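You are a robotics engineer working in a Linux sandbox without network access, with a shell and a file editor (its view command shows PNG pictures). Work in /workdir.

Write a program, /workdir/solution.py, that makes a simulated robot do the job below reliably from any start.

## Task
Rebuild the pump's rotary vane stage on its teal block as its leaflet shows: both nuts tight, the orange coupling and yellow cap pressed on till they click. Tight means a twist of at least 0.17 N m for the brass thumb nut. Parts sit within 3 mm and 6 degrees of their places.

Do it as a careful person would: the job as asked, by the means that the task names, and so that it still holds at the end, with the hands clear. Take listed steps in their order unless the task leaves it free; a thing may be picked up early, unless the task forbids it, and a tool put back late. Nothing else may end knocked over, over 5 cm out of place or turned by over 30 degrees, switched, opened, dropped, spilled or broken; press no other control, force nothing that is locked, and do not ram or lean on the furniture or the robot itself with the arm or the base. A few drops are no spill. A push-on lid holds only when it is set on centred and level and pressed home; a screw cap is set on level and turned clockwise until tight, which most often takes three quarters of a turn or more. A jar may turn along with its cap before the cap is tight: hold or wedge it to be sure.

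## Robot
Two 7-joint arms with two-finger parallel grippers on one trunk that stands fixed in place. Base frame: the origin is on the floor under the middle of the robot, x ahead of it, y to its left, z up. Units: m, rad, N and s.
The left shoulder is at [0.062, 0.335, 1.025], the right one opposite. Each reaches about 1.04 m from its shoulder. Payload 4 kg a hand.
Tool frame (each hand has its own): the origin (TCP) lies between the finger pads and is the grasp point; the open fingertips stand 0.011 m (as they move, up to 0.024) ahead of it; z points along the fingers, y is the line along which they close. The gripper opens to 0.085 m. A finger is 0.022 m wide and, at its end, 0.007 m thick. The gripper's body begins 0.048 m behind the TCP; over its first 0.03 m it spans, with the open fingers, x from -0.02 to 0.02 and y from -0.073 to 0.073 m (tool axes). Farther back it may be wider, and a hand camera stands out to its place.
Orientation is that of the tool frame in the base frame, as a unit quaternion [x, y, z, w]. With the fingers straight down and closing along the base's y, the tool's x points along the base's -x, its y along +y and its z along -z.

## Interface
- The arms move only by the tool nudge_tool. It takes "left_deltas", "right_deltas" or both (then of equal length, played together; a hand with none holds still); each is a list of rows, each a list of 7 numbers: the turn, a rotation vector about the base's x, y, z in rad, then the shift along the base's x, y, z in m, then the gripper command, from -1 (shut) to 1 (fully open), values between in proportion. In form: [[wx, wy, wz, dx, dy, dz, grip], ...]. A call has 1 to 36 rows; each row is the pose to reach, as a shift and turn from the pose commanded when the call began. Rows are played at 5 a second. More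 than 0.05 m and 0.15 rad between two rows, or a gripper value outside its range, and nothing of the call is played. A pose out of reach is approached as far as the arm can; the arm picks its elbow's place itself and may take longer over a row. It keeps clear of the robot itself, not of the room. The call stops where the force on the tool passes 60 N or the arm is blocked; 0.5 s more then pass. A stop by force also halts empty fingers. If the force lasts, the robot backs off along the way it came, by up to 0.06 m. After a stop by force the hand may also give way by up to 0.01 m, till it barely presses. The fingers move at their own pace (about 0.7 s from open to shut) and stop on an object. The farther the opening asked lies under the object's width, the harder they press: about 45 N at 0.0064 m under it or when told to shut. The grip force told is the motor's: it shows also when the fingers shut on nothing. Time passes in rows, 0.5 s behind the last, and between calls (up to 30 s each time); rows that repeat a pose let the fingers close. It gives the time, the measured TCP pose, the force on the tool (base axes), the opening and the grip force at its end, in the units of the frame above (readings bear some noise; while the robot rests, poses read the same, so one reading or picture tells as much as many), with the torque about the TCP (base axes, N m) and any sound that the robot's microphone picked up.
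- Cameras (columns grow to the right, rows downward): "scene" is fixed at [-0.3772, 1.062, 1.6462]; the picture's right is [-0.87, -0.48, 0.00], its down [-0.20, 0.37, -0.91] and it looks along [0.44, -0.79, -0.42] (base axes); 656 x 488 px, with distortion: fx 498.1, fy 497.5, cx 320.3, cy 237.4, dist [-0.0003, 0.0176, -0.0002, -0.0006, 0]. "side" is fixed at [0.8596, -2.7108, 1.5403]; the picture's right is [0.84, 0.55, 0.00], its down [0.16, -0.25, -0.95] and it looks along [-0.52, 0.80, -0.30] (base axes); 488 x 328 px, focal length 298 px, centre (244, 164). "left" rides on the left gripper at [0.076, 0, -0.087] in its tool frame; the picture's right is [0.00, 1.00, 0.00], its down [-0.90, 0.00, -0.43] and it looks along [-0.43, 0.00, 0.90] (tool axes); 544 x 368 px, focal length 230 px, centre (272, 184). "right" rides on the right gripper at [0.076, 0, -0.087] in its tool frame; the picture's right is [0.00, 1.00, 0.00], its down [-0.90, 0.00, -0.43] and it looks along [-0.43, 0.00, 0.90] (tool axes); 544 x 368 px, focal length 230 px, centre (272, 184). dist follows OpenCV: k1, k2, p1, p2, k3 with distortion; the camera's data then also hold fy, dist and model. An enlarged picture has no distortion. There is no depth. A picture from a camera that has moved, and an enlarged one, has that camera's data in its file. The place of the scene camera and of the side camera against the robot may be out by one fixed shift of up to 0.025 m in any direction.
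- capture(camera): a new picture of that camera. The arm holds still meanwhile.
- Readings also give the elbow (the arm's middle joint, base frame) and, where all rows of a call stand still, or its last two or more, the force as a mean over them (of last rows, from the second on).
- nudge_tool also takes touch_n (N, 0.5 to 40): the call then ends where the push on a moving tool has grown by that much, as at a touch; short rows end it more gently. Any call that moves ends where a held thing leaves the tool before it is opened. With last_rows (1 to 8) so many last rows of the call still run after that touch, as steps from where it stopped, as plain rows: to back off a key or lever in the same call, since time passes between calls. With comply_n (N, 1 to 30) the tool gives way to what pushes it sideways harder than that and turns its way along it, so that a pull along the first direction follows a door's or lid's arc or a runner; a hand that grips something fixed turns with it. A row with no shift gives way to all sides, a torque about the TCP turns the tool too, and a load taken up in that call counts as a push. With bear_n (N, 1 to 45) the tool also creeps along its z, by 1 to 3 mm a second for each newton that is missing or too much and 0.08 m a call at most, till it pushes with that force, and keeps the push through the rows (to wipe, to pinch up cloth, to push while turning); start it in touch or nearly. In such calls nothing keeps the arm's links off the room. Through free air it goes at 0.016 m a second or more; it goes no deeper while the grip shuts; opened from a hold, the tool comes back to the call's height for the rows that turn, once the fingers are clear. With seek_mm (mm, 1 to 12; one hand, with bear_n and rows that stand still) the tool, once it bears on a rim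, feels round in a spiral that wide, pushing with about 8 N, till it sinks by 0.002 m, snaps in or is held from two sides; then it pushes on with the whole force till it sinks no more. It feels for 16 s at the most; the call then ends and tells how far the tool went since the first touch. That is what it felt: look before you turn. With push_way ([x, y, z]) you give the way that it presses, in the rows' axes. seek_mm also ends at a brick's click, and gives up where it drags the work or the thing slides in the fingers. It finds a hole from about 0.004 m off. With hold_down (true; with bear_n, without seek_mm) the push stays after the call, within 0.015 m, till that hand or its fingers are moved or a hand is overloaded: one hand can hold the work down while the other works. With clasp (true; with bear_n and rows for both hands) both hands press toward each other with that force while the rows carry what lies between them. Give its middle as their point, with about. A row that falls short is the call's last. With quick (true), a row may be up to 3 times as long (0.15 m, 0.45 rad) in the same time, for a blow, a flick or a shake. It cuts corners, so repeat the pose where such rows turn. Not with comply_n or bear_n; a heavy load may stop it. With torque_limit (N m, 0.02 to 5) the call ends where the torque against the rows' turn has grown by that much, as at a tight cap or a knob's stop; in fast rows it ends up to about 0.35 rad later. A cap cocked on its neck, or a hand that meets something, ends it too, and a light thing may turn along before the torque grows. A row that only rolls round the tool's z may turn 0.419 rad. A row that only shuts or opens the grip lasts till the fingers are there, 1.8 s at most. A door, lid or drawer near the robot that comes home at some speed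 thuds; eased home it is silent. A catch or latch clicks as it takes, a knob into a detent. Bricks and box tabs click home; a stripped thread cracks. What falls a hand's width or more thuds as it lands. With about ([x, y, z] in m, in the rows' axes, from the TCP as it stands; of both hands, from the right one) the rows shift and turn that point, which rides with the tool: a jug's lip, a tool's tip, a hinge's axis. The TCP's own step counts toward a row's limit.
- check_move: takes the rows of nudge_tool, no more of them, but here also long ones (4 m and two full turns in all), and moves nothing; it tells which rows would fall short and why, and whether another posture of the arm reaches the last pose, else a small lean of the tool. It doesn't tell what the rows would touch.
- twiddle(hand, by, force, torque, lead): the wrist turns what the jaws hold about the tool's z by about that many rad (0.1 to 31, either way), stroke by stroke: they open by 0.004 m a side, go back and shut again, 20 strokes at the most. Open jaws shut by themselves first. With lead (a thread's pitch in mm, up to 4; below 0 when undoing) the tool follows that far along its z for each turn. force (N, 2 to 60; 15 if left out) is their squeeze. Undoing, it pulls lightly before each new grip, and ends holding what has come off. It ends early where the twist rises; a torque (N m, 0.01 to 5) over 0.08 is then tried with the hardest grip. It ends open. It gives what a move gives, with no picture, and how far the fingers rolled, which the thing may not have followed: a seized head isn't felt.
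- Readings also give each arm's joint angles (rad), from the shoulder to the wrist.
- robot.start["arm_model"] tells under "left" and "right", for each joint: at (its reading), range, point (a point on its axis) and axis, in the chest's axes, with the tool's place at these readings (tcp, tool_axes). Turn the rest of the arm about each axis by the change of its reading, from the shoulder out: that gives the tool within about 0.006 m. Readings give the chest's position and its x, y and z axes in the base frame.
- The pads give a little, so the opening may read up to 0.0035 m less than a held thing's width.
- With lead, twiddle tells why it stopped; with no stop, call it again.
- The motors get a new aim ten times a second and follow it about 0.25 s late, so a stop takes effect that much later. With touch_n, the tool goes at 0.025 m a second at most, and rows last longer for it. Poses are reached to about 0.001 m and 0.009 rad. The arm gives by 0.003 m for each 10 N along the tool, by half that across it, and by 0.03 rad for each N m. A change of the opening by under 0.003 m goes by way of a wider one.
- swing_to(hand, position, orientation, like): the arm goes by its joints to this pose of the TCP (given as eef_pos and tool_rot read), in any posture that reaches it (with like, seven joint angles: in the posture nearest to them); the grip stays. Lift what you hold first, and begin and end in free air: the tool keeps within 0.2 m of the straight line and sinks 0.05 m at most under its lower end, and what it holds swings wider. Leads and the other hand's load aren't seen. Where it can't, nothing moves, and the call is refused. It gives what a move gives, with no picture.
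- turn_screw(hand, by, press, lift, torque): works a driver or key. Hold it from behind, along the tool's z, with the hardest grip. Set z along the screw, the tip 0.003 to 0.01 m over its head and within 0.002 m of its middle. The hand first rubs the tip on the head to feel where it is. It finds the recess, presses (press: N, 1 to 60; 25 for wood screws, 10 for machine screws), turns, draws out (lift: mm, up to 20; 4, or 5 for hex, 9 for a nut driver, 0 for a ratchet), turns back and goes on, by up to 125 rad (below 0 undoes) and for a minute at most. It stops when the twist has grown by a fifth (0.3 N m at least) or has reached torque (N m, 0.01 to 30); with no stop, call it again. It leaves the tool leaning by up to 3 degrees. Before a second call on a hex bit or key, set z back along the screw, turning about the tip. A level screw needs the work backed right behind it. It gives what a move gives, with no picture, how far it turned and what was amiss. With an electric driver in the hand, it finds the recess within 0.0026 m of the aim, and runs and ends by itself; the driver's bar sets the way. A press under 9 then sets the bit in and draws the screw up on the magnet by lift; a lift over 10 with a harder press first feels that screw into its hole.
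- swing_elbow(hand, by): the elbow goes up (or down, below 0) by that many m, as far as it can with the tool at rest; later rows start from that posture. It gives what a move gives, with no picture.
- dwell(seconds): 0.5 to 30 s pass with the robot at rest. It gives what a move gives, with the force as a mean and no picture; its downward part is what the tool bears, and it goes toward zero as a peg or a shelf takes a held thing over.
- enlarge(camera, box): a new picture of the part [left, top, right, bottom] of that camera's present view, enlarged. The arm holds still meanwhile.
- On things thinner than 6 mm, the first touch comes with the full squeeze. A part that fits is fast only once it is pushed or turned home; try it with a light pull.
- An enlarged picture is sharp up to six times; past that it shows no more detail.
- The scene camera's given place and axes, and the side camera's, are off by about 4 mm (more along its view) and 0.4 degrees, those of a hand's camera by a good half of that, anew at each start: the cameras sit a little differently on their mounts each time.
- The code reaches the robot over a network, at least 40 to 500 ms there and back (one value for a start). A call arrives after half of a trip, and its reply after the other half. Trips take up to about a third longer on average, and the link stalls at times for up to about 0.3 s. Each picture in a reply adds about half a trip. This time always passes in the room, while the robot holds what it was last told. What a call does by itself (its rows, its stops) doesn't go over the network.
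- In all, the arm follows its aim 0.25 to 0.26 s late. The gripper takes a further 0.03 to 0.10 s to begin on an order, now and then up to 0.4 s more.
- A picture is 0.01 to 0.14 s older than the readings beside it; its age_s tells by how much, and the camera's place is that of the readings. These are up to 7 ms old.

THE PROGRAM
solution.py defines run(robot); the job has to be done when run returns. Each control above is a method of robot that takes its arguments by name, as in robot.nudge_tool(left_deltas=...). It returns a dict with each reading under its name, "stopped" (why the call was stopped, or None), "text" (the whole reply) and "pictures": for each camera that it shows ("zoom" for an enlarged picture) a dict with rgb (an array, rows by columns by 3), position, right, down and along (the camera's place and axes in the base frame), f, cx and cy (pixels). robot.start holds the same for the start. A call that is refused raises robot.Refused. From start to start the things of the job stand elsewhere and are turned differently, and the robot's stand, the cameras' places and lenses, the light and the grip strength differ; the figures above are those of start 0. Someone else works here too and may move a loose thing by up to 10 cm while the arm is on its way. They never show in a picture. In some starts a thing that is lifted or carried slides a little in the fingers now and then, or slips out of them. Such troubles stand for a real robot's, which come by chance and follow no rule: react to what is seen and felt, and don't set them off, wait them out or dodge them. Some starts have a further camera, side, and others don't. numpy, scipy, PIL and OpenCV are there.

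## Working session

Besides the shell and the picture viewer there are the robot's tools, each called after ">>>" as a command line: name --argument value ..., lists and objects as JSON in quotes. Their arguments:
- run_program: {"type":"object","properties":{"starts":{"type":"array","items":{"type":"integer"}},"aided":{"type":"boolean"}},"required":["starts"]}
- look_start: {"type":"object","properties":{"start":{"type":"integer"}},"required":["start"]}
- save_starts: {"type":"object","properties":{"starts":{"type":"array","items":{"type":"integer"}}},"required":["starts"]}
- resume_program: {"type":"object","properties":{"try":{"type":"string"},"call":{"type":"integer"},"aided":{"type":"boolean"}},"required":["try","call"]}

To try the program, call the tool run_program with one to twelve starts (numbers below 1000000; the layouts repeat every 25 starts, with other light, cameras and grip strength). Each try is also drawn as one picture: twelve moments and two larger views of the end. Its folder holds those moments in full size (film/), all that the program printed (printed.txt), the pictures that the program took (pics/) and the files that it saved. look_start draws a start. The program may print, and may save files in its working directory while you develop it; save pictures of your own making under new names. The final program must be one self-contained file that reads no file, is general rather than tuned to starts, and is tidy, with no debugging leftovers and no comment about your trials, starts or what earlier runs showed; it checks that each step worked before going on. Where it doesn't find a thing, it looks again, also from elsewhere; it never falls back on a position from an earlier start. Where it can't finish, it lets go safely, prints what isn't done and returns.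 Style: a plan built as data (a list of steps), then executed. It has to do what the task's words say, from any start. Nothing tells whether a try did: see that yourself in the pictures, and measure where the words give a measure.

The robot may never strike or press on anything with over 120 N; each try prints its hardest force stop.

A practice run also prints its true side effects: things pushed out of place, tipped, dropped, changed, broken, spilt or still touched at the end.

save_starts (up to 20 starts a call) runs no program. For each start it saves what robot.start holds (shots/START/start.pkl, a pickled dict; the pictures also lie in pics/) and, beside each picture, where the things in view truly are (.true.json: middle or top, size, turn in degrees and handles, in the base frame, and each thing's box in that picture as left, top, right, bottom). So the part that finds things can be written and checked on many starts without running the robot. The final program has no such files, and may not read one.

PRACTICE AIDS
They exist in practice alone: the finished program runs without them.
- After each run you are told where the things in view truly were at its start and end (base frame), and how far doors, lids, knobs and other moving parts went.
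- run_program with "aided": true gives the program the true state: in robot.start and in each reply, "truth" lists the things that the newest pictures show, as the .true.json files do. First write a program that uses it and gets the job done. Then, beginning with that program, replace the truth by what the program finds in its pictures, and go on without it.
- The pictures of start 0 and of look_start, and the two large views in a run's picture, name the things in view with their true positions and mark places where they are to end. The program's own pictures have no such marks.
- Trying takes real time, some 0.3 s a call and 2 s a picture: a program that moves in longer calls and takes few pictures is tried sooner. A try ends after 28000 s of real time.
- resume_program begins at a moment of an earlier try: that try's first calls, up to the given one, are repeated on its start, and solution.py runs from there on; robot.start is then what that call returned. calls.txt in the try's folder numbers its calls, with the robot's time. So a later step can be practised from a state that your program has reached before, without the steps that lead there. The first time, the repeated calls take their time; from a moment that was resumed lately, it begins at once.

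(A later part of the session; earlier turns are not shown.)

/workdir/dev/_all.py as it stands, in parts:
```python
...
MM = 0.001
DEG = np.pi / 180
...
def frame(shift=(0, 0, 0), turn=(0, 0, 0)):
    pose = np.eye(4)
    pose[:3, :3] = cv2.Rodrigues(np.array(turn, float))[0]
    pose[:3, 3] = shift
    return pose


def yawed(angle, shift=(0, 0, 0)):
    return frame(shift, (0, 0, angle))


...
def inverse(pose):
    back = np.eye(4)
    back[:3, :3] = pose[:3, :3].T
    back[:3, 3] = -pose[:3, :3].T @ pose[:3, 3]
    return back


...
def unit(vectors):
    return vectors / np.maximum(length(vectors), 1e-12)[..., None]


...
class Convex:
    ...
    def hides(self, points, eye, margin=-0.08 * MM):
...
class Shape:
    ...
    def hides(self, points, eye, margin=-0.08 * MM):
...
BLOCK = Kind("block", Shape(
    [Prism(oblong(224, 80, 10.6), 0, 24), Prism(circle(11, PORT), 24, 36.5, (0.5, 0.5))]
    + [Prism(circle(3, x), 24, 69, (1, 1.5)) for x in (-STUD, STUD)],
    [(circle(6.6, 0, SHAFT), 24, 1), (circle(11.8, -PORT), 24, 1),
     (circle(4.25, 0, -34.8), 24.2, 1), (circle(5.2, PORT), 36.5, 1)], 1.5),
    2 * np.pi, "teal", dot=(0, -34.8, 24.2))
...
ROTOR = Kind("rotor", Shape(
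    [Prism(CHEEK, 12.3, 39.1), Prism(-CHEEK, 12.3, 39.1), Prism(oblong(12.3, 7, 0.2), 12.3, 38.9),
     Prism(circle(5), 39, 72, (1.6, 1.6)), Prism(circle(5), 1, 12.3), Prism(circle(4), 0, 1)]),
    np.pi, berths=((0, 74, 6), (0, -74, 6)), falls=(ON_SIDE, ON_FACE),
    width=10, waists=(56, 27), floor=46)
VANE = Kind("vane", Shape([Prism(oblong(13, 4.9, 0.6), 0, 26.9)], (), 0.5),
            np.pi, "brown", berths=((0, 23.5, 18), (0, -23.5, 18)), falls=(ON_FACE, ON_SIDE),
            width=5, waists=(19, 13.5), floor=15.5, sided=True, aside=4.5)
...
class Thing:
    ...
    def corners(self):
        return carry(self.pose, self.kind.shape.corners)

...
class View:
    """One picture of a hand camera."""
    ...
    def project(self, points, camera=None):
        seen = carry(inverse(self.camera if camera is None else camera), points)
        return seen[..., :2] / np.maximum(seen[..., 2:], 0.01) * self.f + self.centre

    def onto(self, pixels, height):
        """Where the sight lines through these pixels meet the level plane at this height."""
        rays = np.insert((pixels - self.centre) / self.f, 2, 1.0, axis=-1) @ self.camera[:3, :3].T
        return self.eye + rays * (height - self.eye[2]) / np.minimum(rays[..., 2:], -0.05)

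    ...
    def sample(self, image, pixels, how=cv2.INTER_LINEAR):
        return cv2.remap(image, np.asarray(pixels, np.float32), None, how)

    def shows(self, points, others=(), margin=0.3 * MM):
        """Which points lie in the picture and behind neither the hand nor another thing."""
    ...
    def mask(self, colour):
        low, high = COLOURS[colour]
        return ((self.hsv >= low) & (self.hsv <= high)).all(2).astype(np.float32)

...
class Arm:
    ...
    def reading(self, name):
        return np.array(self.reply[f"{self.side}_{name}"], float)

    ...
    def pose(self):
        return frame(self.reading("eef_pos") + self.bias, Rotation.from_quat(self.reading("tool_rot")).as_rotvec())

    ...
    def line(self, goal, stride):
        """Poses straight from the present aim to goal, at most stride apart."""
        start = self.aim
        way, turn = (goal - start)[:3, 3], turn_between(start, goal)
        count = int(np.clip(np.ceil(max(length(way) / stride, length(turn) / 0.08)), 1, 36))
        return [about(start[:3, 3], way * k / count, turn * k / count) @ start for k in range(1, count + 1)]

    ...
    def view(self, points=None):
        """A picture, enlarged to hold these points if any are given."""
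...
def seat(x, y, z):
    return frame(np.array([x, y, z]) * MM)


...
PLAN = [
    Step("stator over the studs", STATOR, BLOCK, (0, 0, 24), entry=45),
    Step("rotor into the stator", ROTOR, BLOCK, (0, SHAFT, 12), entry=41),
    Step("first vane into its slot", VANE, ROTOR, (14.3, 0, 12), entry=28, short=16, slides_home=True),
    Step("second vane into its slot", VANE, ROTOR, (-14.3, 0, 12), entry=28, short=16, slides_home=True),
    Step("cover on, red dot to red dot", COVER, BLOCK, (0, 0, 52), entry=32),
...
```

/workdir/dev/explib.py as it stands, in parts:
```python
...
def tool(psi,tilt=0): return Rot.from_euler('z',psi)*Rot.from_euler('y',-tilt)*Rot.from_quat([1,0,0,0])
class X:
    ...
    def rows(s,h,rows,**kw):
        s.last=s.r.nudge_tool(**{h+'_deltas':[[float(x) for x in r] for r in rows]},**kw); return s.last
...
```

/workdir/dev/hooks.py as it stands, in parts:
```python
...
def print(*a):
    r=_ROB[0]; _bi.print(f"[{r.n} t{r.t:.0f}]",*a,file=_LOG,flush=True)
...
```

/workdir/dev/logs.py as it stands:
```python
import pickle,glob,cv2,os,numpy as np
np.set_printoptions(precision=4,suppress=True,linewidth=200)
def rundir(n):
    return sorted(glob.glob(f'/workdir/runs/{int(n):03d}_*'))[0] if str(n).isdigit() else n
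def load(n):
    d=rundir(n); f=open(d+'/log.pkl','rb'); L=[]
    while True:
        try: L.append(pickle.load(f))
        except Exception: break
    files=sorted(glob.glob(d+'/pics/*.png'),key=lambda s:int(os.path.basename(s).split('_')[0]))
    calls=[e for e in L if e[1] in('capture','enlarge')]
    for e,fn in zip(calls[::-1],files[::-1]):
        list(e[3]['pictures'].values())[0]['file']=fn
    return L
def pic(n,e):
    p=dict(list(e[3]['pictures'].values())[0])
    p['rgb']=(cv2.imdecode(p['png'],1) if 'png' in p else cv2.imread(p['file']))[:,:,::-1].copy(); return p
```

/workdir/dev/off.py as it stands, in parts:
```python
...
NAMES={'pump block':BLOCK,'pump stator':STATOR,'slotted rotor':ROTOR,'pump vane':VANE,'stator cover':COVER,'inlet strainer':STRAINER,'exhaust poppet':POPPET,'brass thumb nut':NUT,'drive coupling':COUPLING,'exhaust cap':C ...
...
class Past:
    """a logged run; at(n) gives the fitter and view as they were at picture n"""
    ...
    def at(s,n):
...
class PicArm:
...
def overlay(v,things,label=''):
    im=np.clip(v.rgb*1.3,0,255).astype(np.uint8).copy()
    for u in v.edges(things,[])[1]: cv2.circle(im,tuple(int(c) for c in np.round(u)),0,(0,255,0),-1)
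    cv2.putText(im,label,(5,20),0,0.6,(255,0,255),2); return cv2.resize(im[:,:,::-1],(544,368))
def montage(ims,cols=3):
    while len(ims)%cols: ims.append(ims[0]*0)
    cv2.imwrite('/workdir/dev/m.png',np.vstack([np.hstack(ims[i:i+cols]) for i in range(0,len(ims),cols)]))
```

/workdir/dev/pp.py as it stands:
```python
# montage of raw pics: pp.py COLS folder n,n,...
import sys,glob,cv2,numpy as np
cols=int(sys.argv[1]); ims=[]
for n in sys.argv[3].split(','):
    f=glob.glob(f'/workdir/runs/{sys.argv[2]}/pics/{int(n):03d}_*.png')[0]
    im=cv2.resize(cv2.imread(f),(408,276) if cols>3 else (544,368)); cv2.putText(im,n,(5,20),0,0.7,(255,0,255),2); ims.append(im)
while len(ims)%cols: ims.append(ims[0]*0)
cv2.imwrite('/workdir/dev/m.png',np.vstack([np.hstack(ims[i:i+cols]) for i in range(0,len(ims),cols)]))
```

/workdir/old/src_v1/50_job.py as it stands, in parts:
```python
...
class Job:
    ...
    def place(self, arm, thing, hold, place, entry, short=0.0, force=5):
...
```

View /workdir/dev/m.png

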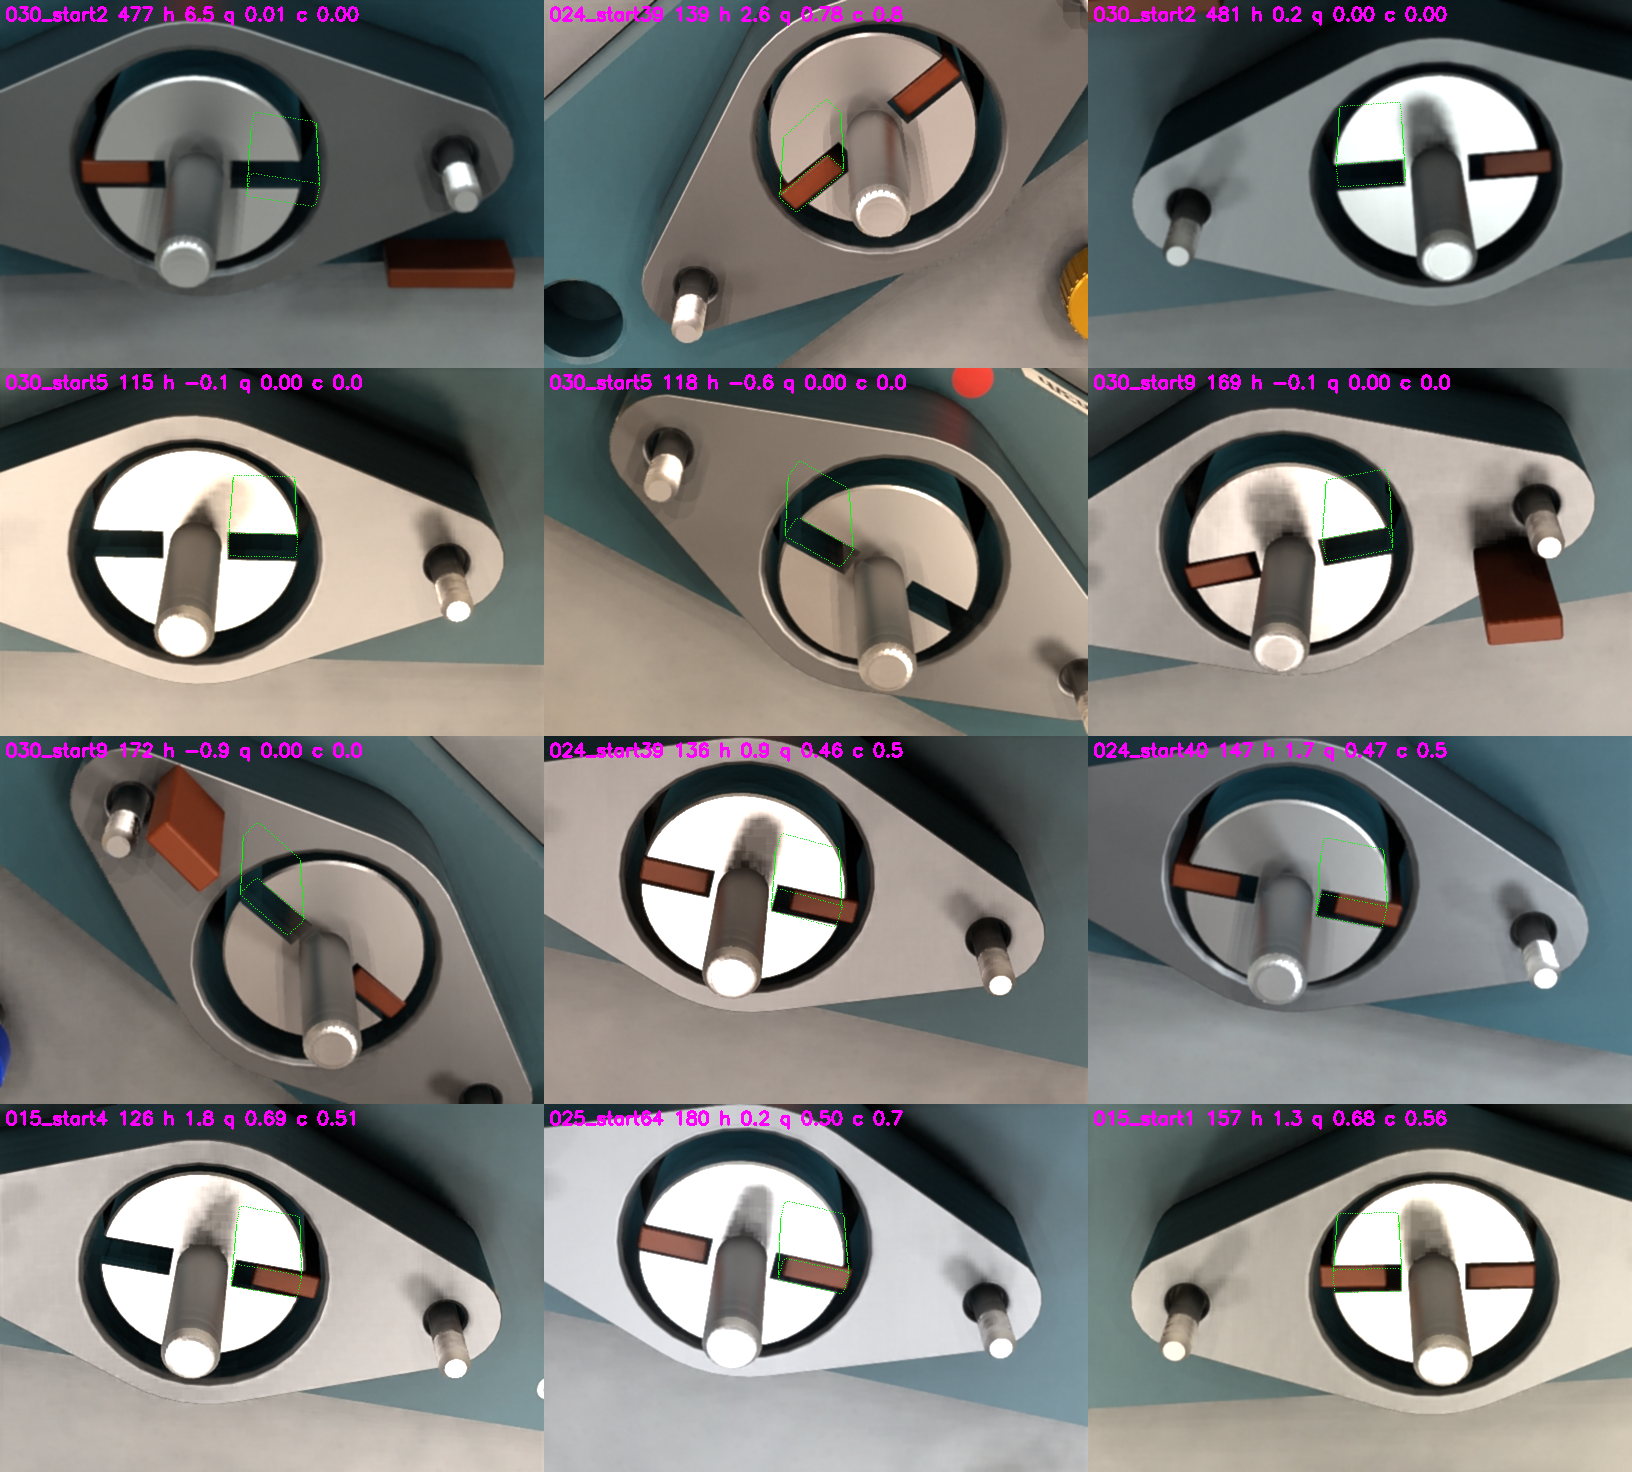

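```bash
cd /workdir/dev && python - <<'E'
import json
d=json.load(open('/workdir/shots/1000/pics/000_scene.true.json'))
d=d if isinstance(d,list) else d.get('things',d)
for t in d:
    if 'vane' in t['name'] or 'block' in t['name']: print(t)
E
cat > t24.py <<'E'
from off import *
import time
np.set_printoptions(precision=2,suppress=True,linewidth=200)
kinds={k.name:k for k in NAMES.values()}
def coverage(ghosts, view, others):
    pixels = view.project(np.vstack([ghost.corners for ghost in ghosts]))
    grid = np.array(list(product(*np.linspace(pixels.min(0), pixels.max(0), 70).T)))
    points = view.onto(grid, min(ghost.corners[:, 2].max() for ghost in ghosts) - 0.2 * MM)
    points = points[view.shows(points + 3 * MM * unit(view.eye - points), others)]
    covered = np.array([ghost.hides(points, view.eye) for ghost in ghosts])
    coloured = (view.sample(view.mask(ghosts[0].kind.colour), view.project(points)[None])[0] > 0.5) & covered.any(0)
    return (covered & coloured).sum(1) / np.maximum((covered | coloured).sum(1), 1)
ims=[];rows=[]; t0=time.time()
for run,n,mount,width,things,p in pickle.load(open('tmp/vanes.pkl','rb')):
    a=PicArm(); a.mount=mount; a.width=width; view=View(p,a)
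    T=[Thing(kinds[k],pose,fit) for k,pose,fit,_ in things if pose is not None]
    others=[t for t in T if t.fitted or t.kind is BLOCK]
    step=PLAN[2+sum(t.kind is VANE for t in others)]; place=next(t for t in others if t.kind is ROTOR).pose@seat(*step.seat)
    offs=list(product(np.arange(-3,3.6,.5),(0,),(-3,-1.5,0,1.5,*range(3,30,3))))
    ghosts = [Thing(VANE, place@seat(*o)) for o in offs]
    c=coverage(ghosts,view,others); k=c.argmax()
    rows.append((c[k],f'{run} {n} x {offs[k][0]} h {offs[k][2]} raised {c[np.array(offs)[:,2]>5].max():.2f}',view,ghosts[k],offs[k][2],abs(step.seat[0]+offs[k][0])))
print((time.time()-t0)/len(rows))
rows.sort(key=lambda r:r[0]); print([round(float(r[0]),2) for r in rows[:8]]); rows=rows[6:]
for r in rows[:12]: print(f'{r[0]:.2f}',r[1])
print(np.percentile([r[0] for r in rows],[5,10,25,50]),Counter(r[4] for r in rows),sorted(Counter(round(float(r[5]),1) for r in rows).items()))
for r in rows[:6]:
    im=overlay(r[2],[r[3]],r[1][:34]); im[cv2.resize(r[2].mask('brown'),(544,368))>.5]//=np.array([1,4,1],np.uint8); ims.append(im)
montage(ims)
E
python t24.py
```

```text
{'name': 'pump block', 'centre': [0.709, 0.118, 0.775], 'size': [0.224, 0.08, 0.069], 'yaw': -139.0, 'tilt': 0, 'foot_top_z': [0.74, 0.809], 'box': [459, 91, 491, 107]}
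{'name': 'pump vane', 'centre': [0.73, -0.034, 0.771], 'size': [0.013, 0.005, 0.027], 'yaw': -39.0, 'tilt': 0, 'foot_top_z': [0.758, 0.785]}
{'name': 'pump vane', 'centre': [0.76, 0.003, 0.771], 'size': [0.013, 0.005, 0.027], 'yaw': -39.0, 'tilt': 0, 'foot_top_z': [0.758, 0.785]}
0.12188274879765705
[0.0, 0.0, 0.0, 0.0, 0.0, 0.0, 0.81, 0.84]
0.81 025_start65 147 x -0.5 h 1.5 raised 0.76
0.84 024_start28 114 x -1.0 h 3 raised 0.83
0.84 026_start41 137 x 2.0 h 6 raised 0.84
0.84 016_start17 140 x 0.0 h 3 raised 0.80
0.84 030_start7 289 x 2.0 h 6 raised 0.84
0.85 030_start2 581 x 0.0 h 1.5 raised 0.84
0.86 016_start20 272 x -0.5 h 0 raised 0.83
0.86 030_start2 464 x 1.5 h 1.5 raised 0.79
0.86 016_start13 149 x -0.5 h 1.5 raised 0.80
0.87 025_start53 253 x 0.0 h 3 raised 0.83
0.88 015_start1 157 x -1.0 h 0 raised 0.80
0.88 016_start13 136 x -1.5 h 1.5 raised 0.86
[0.86 0.88 0.9  0.94] Counter({1.5: 58, 0: 29, 3: 17, -1.5: 7, 6: 5, -3: 1}) [(12.3, 4), (12.8, 9), (13.3, 7), (13.8, 11), (14.3, 28), (14.8, 20), (15.3, 18), (15.8, 15), (16.3, 3), (16.8, 2)]
```

View /workdir/dev/m.png

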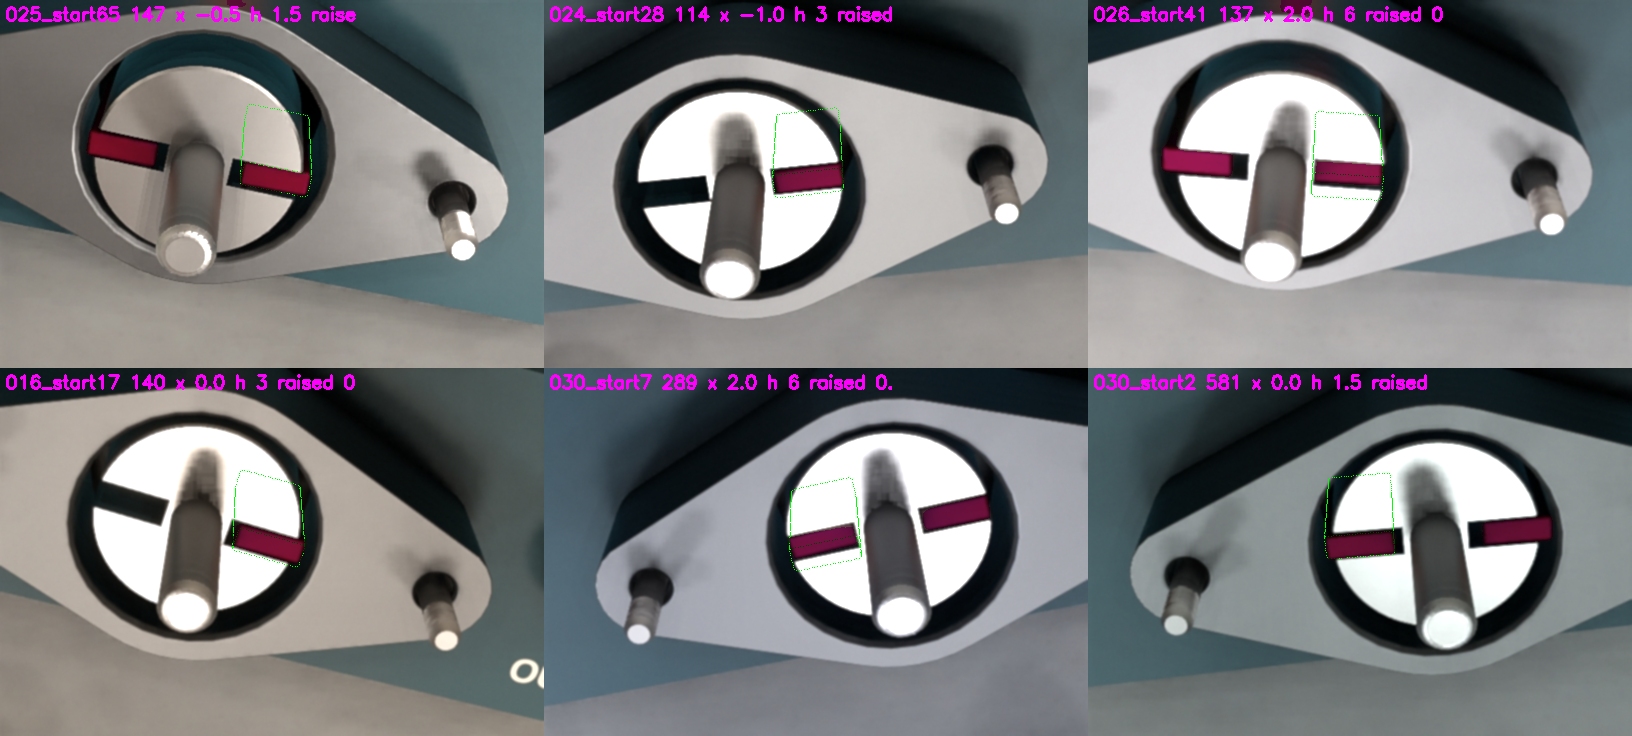

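```bash
cd /workdir/dev && sed -i 's/(-3,-1.5,0,1.5,\*range(3,30,3))/range(0,30,3)/; s/ - 0.2 \* MM)/ - 0.3 * MM)/; s/points + 3 \* MM \* unit/points + 2 * MM * unit/' t24.py && python t24.py; ls ../pics ../runs | head -40; ls tmp | head -40; ls ../runs/00[1-5]*/pics | grep -c png
```

```text
0.1945474768072609
[0.0, 0.0, 0.0, 0.0, 0.0, 0.0, 0.74, 0.75]
0.74 024_start28 114 x -0.5 h 3 raised 0.60
0.75 025_start65 147 x -0.5 h 3 raised 0.60
0.76 030_start2 581 x 0.5 h 3 raised 0.62
0.76 030_start7 289 x 1.5 h 0 raised 0.55
0.77 016_start22 230 x 0.0 h 0 raised 0.58
0.77 016_start13 149 x -0.5 h 0 raised 0.58
0.78 024_start39 143 x -2.0 h 0 raised 0.57
0.78 030_start2 464 x 1.5 h 3 raised 0.62
0.78 016_start17 140 x 0.0 h 3 raised 0.62
0.79 016_start13 139 x -1.0 h 0 raised 0.61
0.79 026_start41 137 x 1.5 h 0 raised 0.54
0.79 024_start24 124 x -1.5 h 0 raised 0.61
[0.78 0.79 0.84 0.88] Counter({0: 100, 3: 17}) [(12.8, 10), (13.3, 8), (13.8, 16), (14.3, 24), (14.8, 22), (15.3, 16), (15.8, 14), (16.3, 4), (16.8, 3)]
../pics:

../runs:
003_start0
004_start5
005_start5
006_start5
007_start5
008_start5
009_start0
009_start1
009_start12
009_start13
009_start15
009_start17
009_start19
009_start2
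009_start22
009_start3
009_start4
009_start9
010_start19
011_start19
012_start13
012_start4
013_start0
013_start1
013_start2
013_start3
013_start4
013_start6
014_start25
015_start0
015_start1
015_start10
015_start11
015_start12
015_start2
015_start4
015_start5
013_start0
013_start1
013_start2
013_start3
013_start4
013_start6
f.txt
n.txt
vanes.pkl
129
```

```bash
cd /workdir && ls runs/003_start0/pics runs/004_start5/pics runs/005_start5/pics | grep "png\|:" | sed 's/.png//' | tr '\n' ' '; ls runs/003_start0 runs/004_start5 runs/005_start5 | tr '\n' ' '
```

```text
runs/003_start0/pics: 000_left 000_right 000_scene 000_side 002_left 003_zoom 004_zoom 005_zoom 006_zoom 007_zoom 008_zoom 009_zoom 010_zoom 011_zoom 012_zoom runs/004_start5/pics: 000_left 000_right 000_scene 000_side 002_right 003_zoom 004_zoom 005_zoom 006_zoom 007_zoom 008_zoom 009_zoom 010_zoom 011_zoom 012_zoom 013_zoom 014_zoom 018_right 019_zoom 020_zoom 021_zoom 022_zoom 023_zoom 024_zoom 026_right 027_zoom 030_right 031_zoom 033_right 034_zoom 036_right 037_zoom 040_right 041_zoom 043_right 044_zoom 046_right 047_zoom 050_right 051_zoom 053_right 054_zoom 057_right 058_zoom 059_zoom 060_zoom 061_zoom 062_zoom 063_zoom 066_right 067_zoom 069_right 070_zoom 072_right 073_zoom 075_right 076_zoom 079_right 080_zoom 082_right runs/005_start5/pics: 000_left 000_right 000_scene 000_side 004_right 005_zoom 006_zoom 007_zoom 008_zoom 009_zoom 010_zoom 012_right 013_zoom 016_right 017_zoom 019_right 020_zoom 022_right 023_zoom 026_right 027_zoom 029_right 030_zoom 032_right 033_zoom 036_right 037_zoom 039_right 040_zoom 043_right 044_zoom 045_zoom 046_zoom 047_zoom 048_zoom 049_zoom 052_right 053_zoom 055_right 056_zoom 058_right 059_zoom 061_right 062_zoom 064_right 065_zoom 068_right 069_zoom 071_right 072_zoom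 074_right 075_zoom 078_right 079_zoom runs/003_start0: calls.txt film film.png leaf.pkl pics printed.txt solution.py  runs/004_start5: calls.txt film film.png leaf.pkl pics printed.txt solution.py  runs/005_start5: calls.txt film film.png parts.pkl pics printed.txt solution.py 
```

```bash
cd /workdir && python dev/pp.py 3 004_start5 3,4,5,6,7,8,9,10,14
```

```text
(no output)
```

View /workdir/dev/m.png

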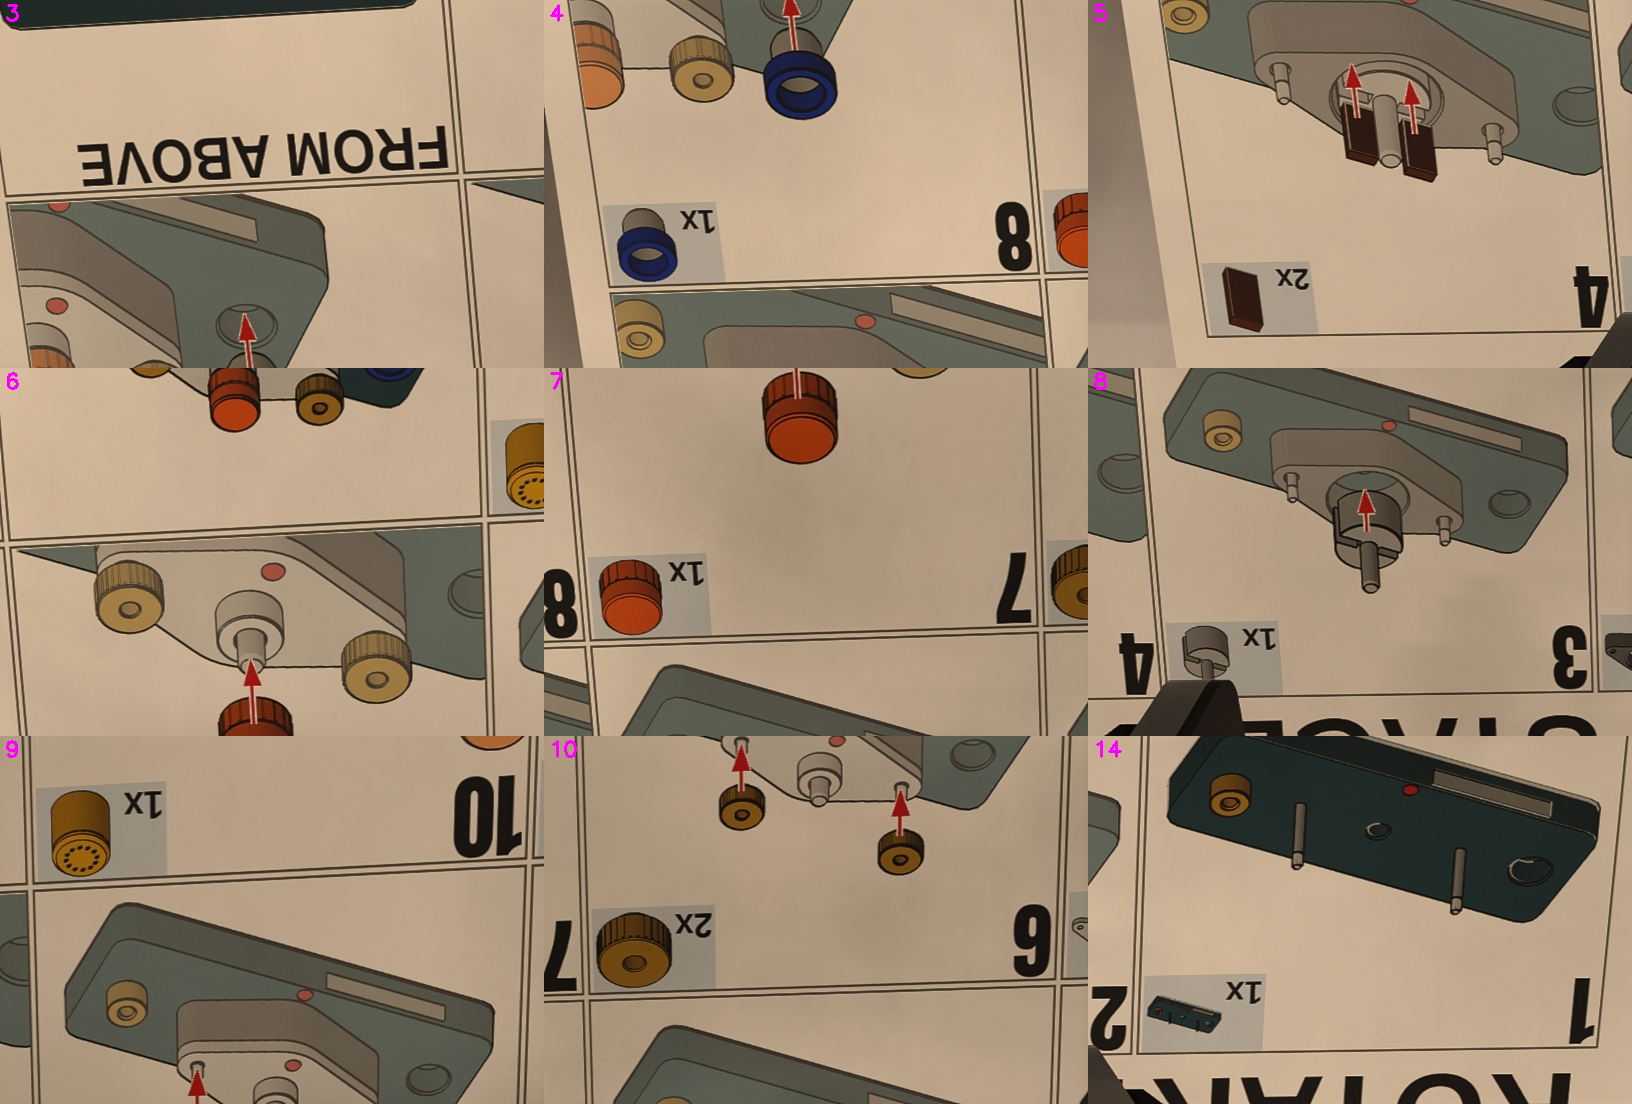

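```bash
cd /workdir && python - <<'E'
import cv2,numpy as np,json
im=cv2.imread('runs/004_start5/pics/005_zoom.png'); print(im.shape, open('runs/004_start5/pics/005_zoom.json').read())
c=cv2.resize(im[40:200,170:430],None,fx=6,fy=6,interpolation=cv2.INTER_CUBIC)
c=(255*(c/255.)**0.55).astype(np.uint8)
for x in range(0,1560,100): cv2.line(c,(x,0),(x,12),(255,0,0)); cv2.putText(c,str(x),(x,28),0,.45,(255,0,0))
cv2.imwrite('dev/m.png',c)
d=json.load(open('shots/1005/pics/000_scene.true.json')); d=d if isinstance(d,list) else d['things']
print([t for t in d if 'leaflet' in t['name']])
E
```

```text
(368, 544, 3) {"position": [0.6181, -0.2712, 1.0278], "right": [0.0021, 1.0, 0.0005], "down": [0.3801, -0.0013, 0.9249], "along": [0.9249, -0.0018, -0.3801], "f": 994.2, "cx": 953.9, "cy": 147.2, "age_s": 0.039}
[]
```

View /workdir/dev/m.png

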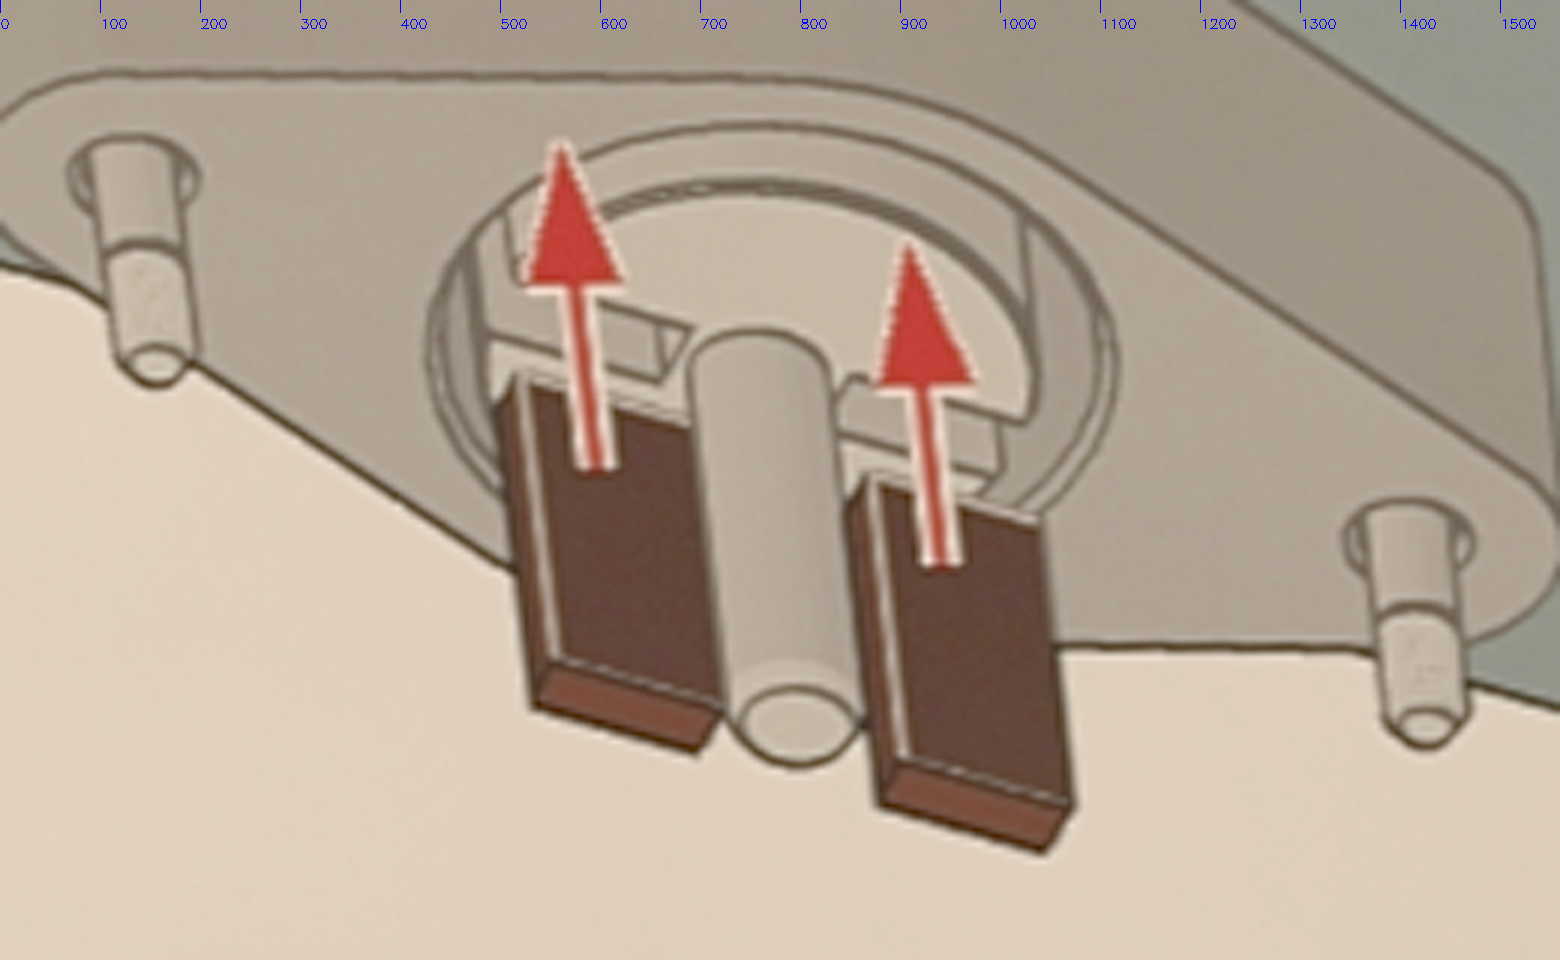

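```bash
cd /workdir/dev && cat > t25.py <<'E'
from off import *
import os
np.set_printoptions(precision=1,suppress=True,linewidth=200)
kinds={k.name:k for k in NAMES.values()}
def coverage(ghosts, view, others):
    pixels = view.project(np.vstack([ghost.corners for ghost in ghosts]))
    grid = np.array(list(product(*np.linspace(pixels.min(0), pixels.max(0), 100).T)))
    points = view.onto(grid, min(ghost.corners[:, 2].max() for ghost in ghosts) - 0.3 * MM)
    points = points[view.shows(points + 2 * MM * unit(view.eye - points), others)]
    covered = np.array([ghost.hides(points, view.eye) for ghost in ghosts])
    coloured = (view.sample(view.mask(ghosts[0].kind.colour), view.project(points)[None])[0] > 0.5) & covered.any(0)
    return (covered & coloured).sum(1) / np.maximum((covered | coloured).sum(1), 1)
def meas(view,rotor,sg,others):
    xs=np.arange(11,18,.2); c=coverage([Thing(VANE,rotor@seat(sg*x,0,12)) for x in xs],view,others)
    return xs[c>c.max()-0.01].mean() if c.max()>.5 else np.nan
rows=[]
for d in sorted(glob.glob('/workdir/runs/'+sys.argv[1]+'_start*')):
    if not os.path.exists(d+'/snaps.pkl'): continue
    ns=[int(l[1:].split()[0]) for l in open(d+'/dev.txt') if 'INSPECT vane' in l]
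    if not ns: continue
    P=Past(os.path.basename(d)); seen=set(); first=None
    for n in ns:
        f,arm,view=P.at(n); b=f.bench; k=sum(t.kind is VANE for t in b.assembly); sg=1-2*k
        if k in seen: continue
        others=[t for t in b.assembly if t.kind is not VANE]; rotor=next(t for t in others if t.kind is ROTOR).pose
        x=meas(view,rotor,sg,others)
        if np.isnan(x): continue
        seen.add(k)
        m=[j for j in P.S if j<n and P.S[j]['load'] is not None]
        if not m: continue
        m=max(m); f2,a2,v2=P.at(m); r2=next(t for t in f2.bench.assembly if t.kind is ROTOR).pose
        side=a2.side; rel=next(j for j in range(m+1,n) if P.L[j][1]=='nudge_tool' and P.L[j][3][side+'_width']>.008)
        r=P.L[rel-1][3]; T=frame(np.array(r[side+'_eef_pos'])+v2.tool[:3,3]-a2.reading('eef_pos'),Rotation.from_quat(r[side+'_tool_rot']).as_rotvec())
        Q=yawed(np.pi*k)@inverse(r2); V=Q@T@a2.hold; TT=Q@T
        rows.append([os.path.basename(d),k,x,V[0,3]/MM,V[2,3]/MM-12,np.arcsin(V[0,2])/DEG,np.arcsin(-TT[0,2])/DEG,np.sign(TT[0,0]),np.nan])
        if k==0: first=rows[-1]
        elif first: first[-1]=meas(view,rotor,1,others)
pickle.dump(rows,open('tmp/vrows.pkl','wb'))
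print('x_final x_release short tilt lean_out cam_out again')
A=np.array([r[2:] for r in rows])
for cam in (-1,1):
  for ln in sorted({round(a/8)*8 for a in A[:,4]}):
    s=A[(A[:,5]==cam)&(abs(A[:,4]-ln)<4)]
    if len(s): print('cam',cam,'lean',ln,'final',np.sort(s[:,0]),'rel',s[:,1].mean().round(1),s[:,1].std().round(1),'short',set(s[:,2].round().astype(int).tolist()))
g=~np.isnan(A[:,6]); print('again diff',np.sort(A[g,6]-A[g,0]))
print(np.round(np.corrcoef(A[:,:5].T)[0],2)*10)
E
python t25.py "0[123]*"
```

```text
x_final x_release short tilt lean_out cam_out again
cam -1 lean 0 final [12.6 12.9 13.2 13.3 13.9 13.9 13.9 14.2 14.4 14.4 14.5 14.5 14.5 14.6 14.6 14.7 14.8 14.8 14.9 15.  15.  15.  15.1 15.1 15.2 15.2 15.2 15.3 15.6 15.8 15.8 16. ] rel 14.3 0.6 short {16, 17, 14, 15}
cam -1 lean 8 final [13.6 13.6 14.4 14.4 14.4 14.4 14.5 14.5 14.7 14.8 14.8 15.  15.3 15.4 15.4 16.  16.  16.7 17. ] rel 14.4 0.5 short {16, 14, 15}
cam -1 lean 16 final [13.6 14.1 14.3 14.3 14.4 14.4 14.5 14.8 15.1 15.8 15.8 16.5] rel 14.7 0.6 short {16, 13, 14, 15}
cam -1 lean 24 final [12.9 14.9 15.1] rel 14.2 0.2 short {16, 15}
cam -1 lean 32 final [14.3 15.4] rel 13.6 0.1 short {14, 22}
cam 1 lean 0 final [12.6 12.7 12.7 12.9 13.  13.1 13.1 13.1 13.1 13.4 13.5 13.6 13.6 13.6 13.7 13.8 13.8 13.8 13.9 14.2 14.2 14.4 14.6 14.6 14.7 14.8 14.8 14.9 14.9 15.1 15.4 15.6 15.8 16.1] rel 14.0 0.5 short {16, 12, 14, 15}
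cam 1 lean 16 final [14.8] rel 13.7 0.0 short {16}
cam 1 lean 24 final [12.7 14.1 15.7] rel 14.7 1.0 short {15}
cam 1 lean 32 final [14.3] rel 14.7 0.0 short {16}
again diff [-0.5 -0.4 -0.4 -0.3 -0.3 -0.3 -0.3 -0.3 -0.3 -0.2 -0.2 -0.2 -0.2 -0.2 -0.2 -0.2 -0.1 -0.1 -0.1 -0.1 -0.1 -0.1 -0.1 -0.1 -0.1 -0.1 -0.1 -0.1 -0.1 -0.1 -0.1 -0.   0.   0.   0.   0.   0.   0.   0.
  0.   0.1  0.1  0.1  0.1  0.1  0.1  0.1  0.2  0.2  0.2  0.2  0.3  0.3]
[10.   4.8  0.7 -0.9  1.3]
```

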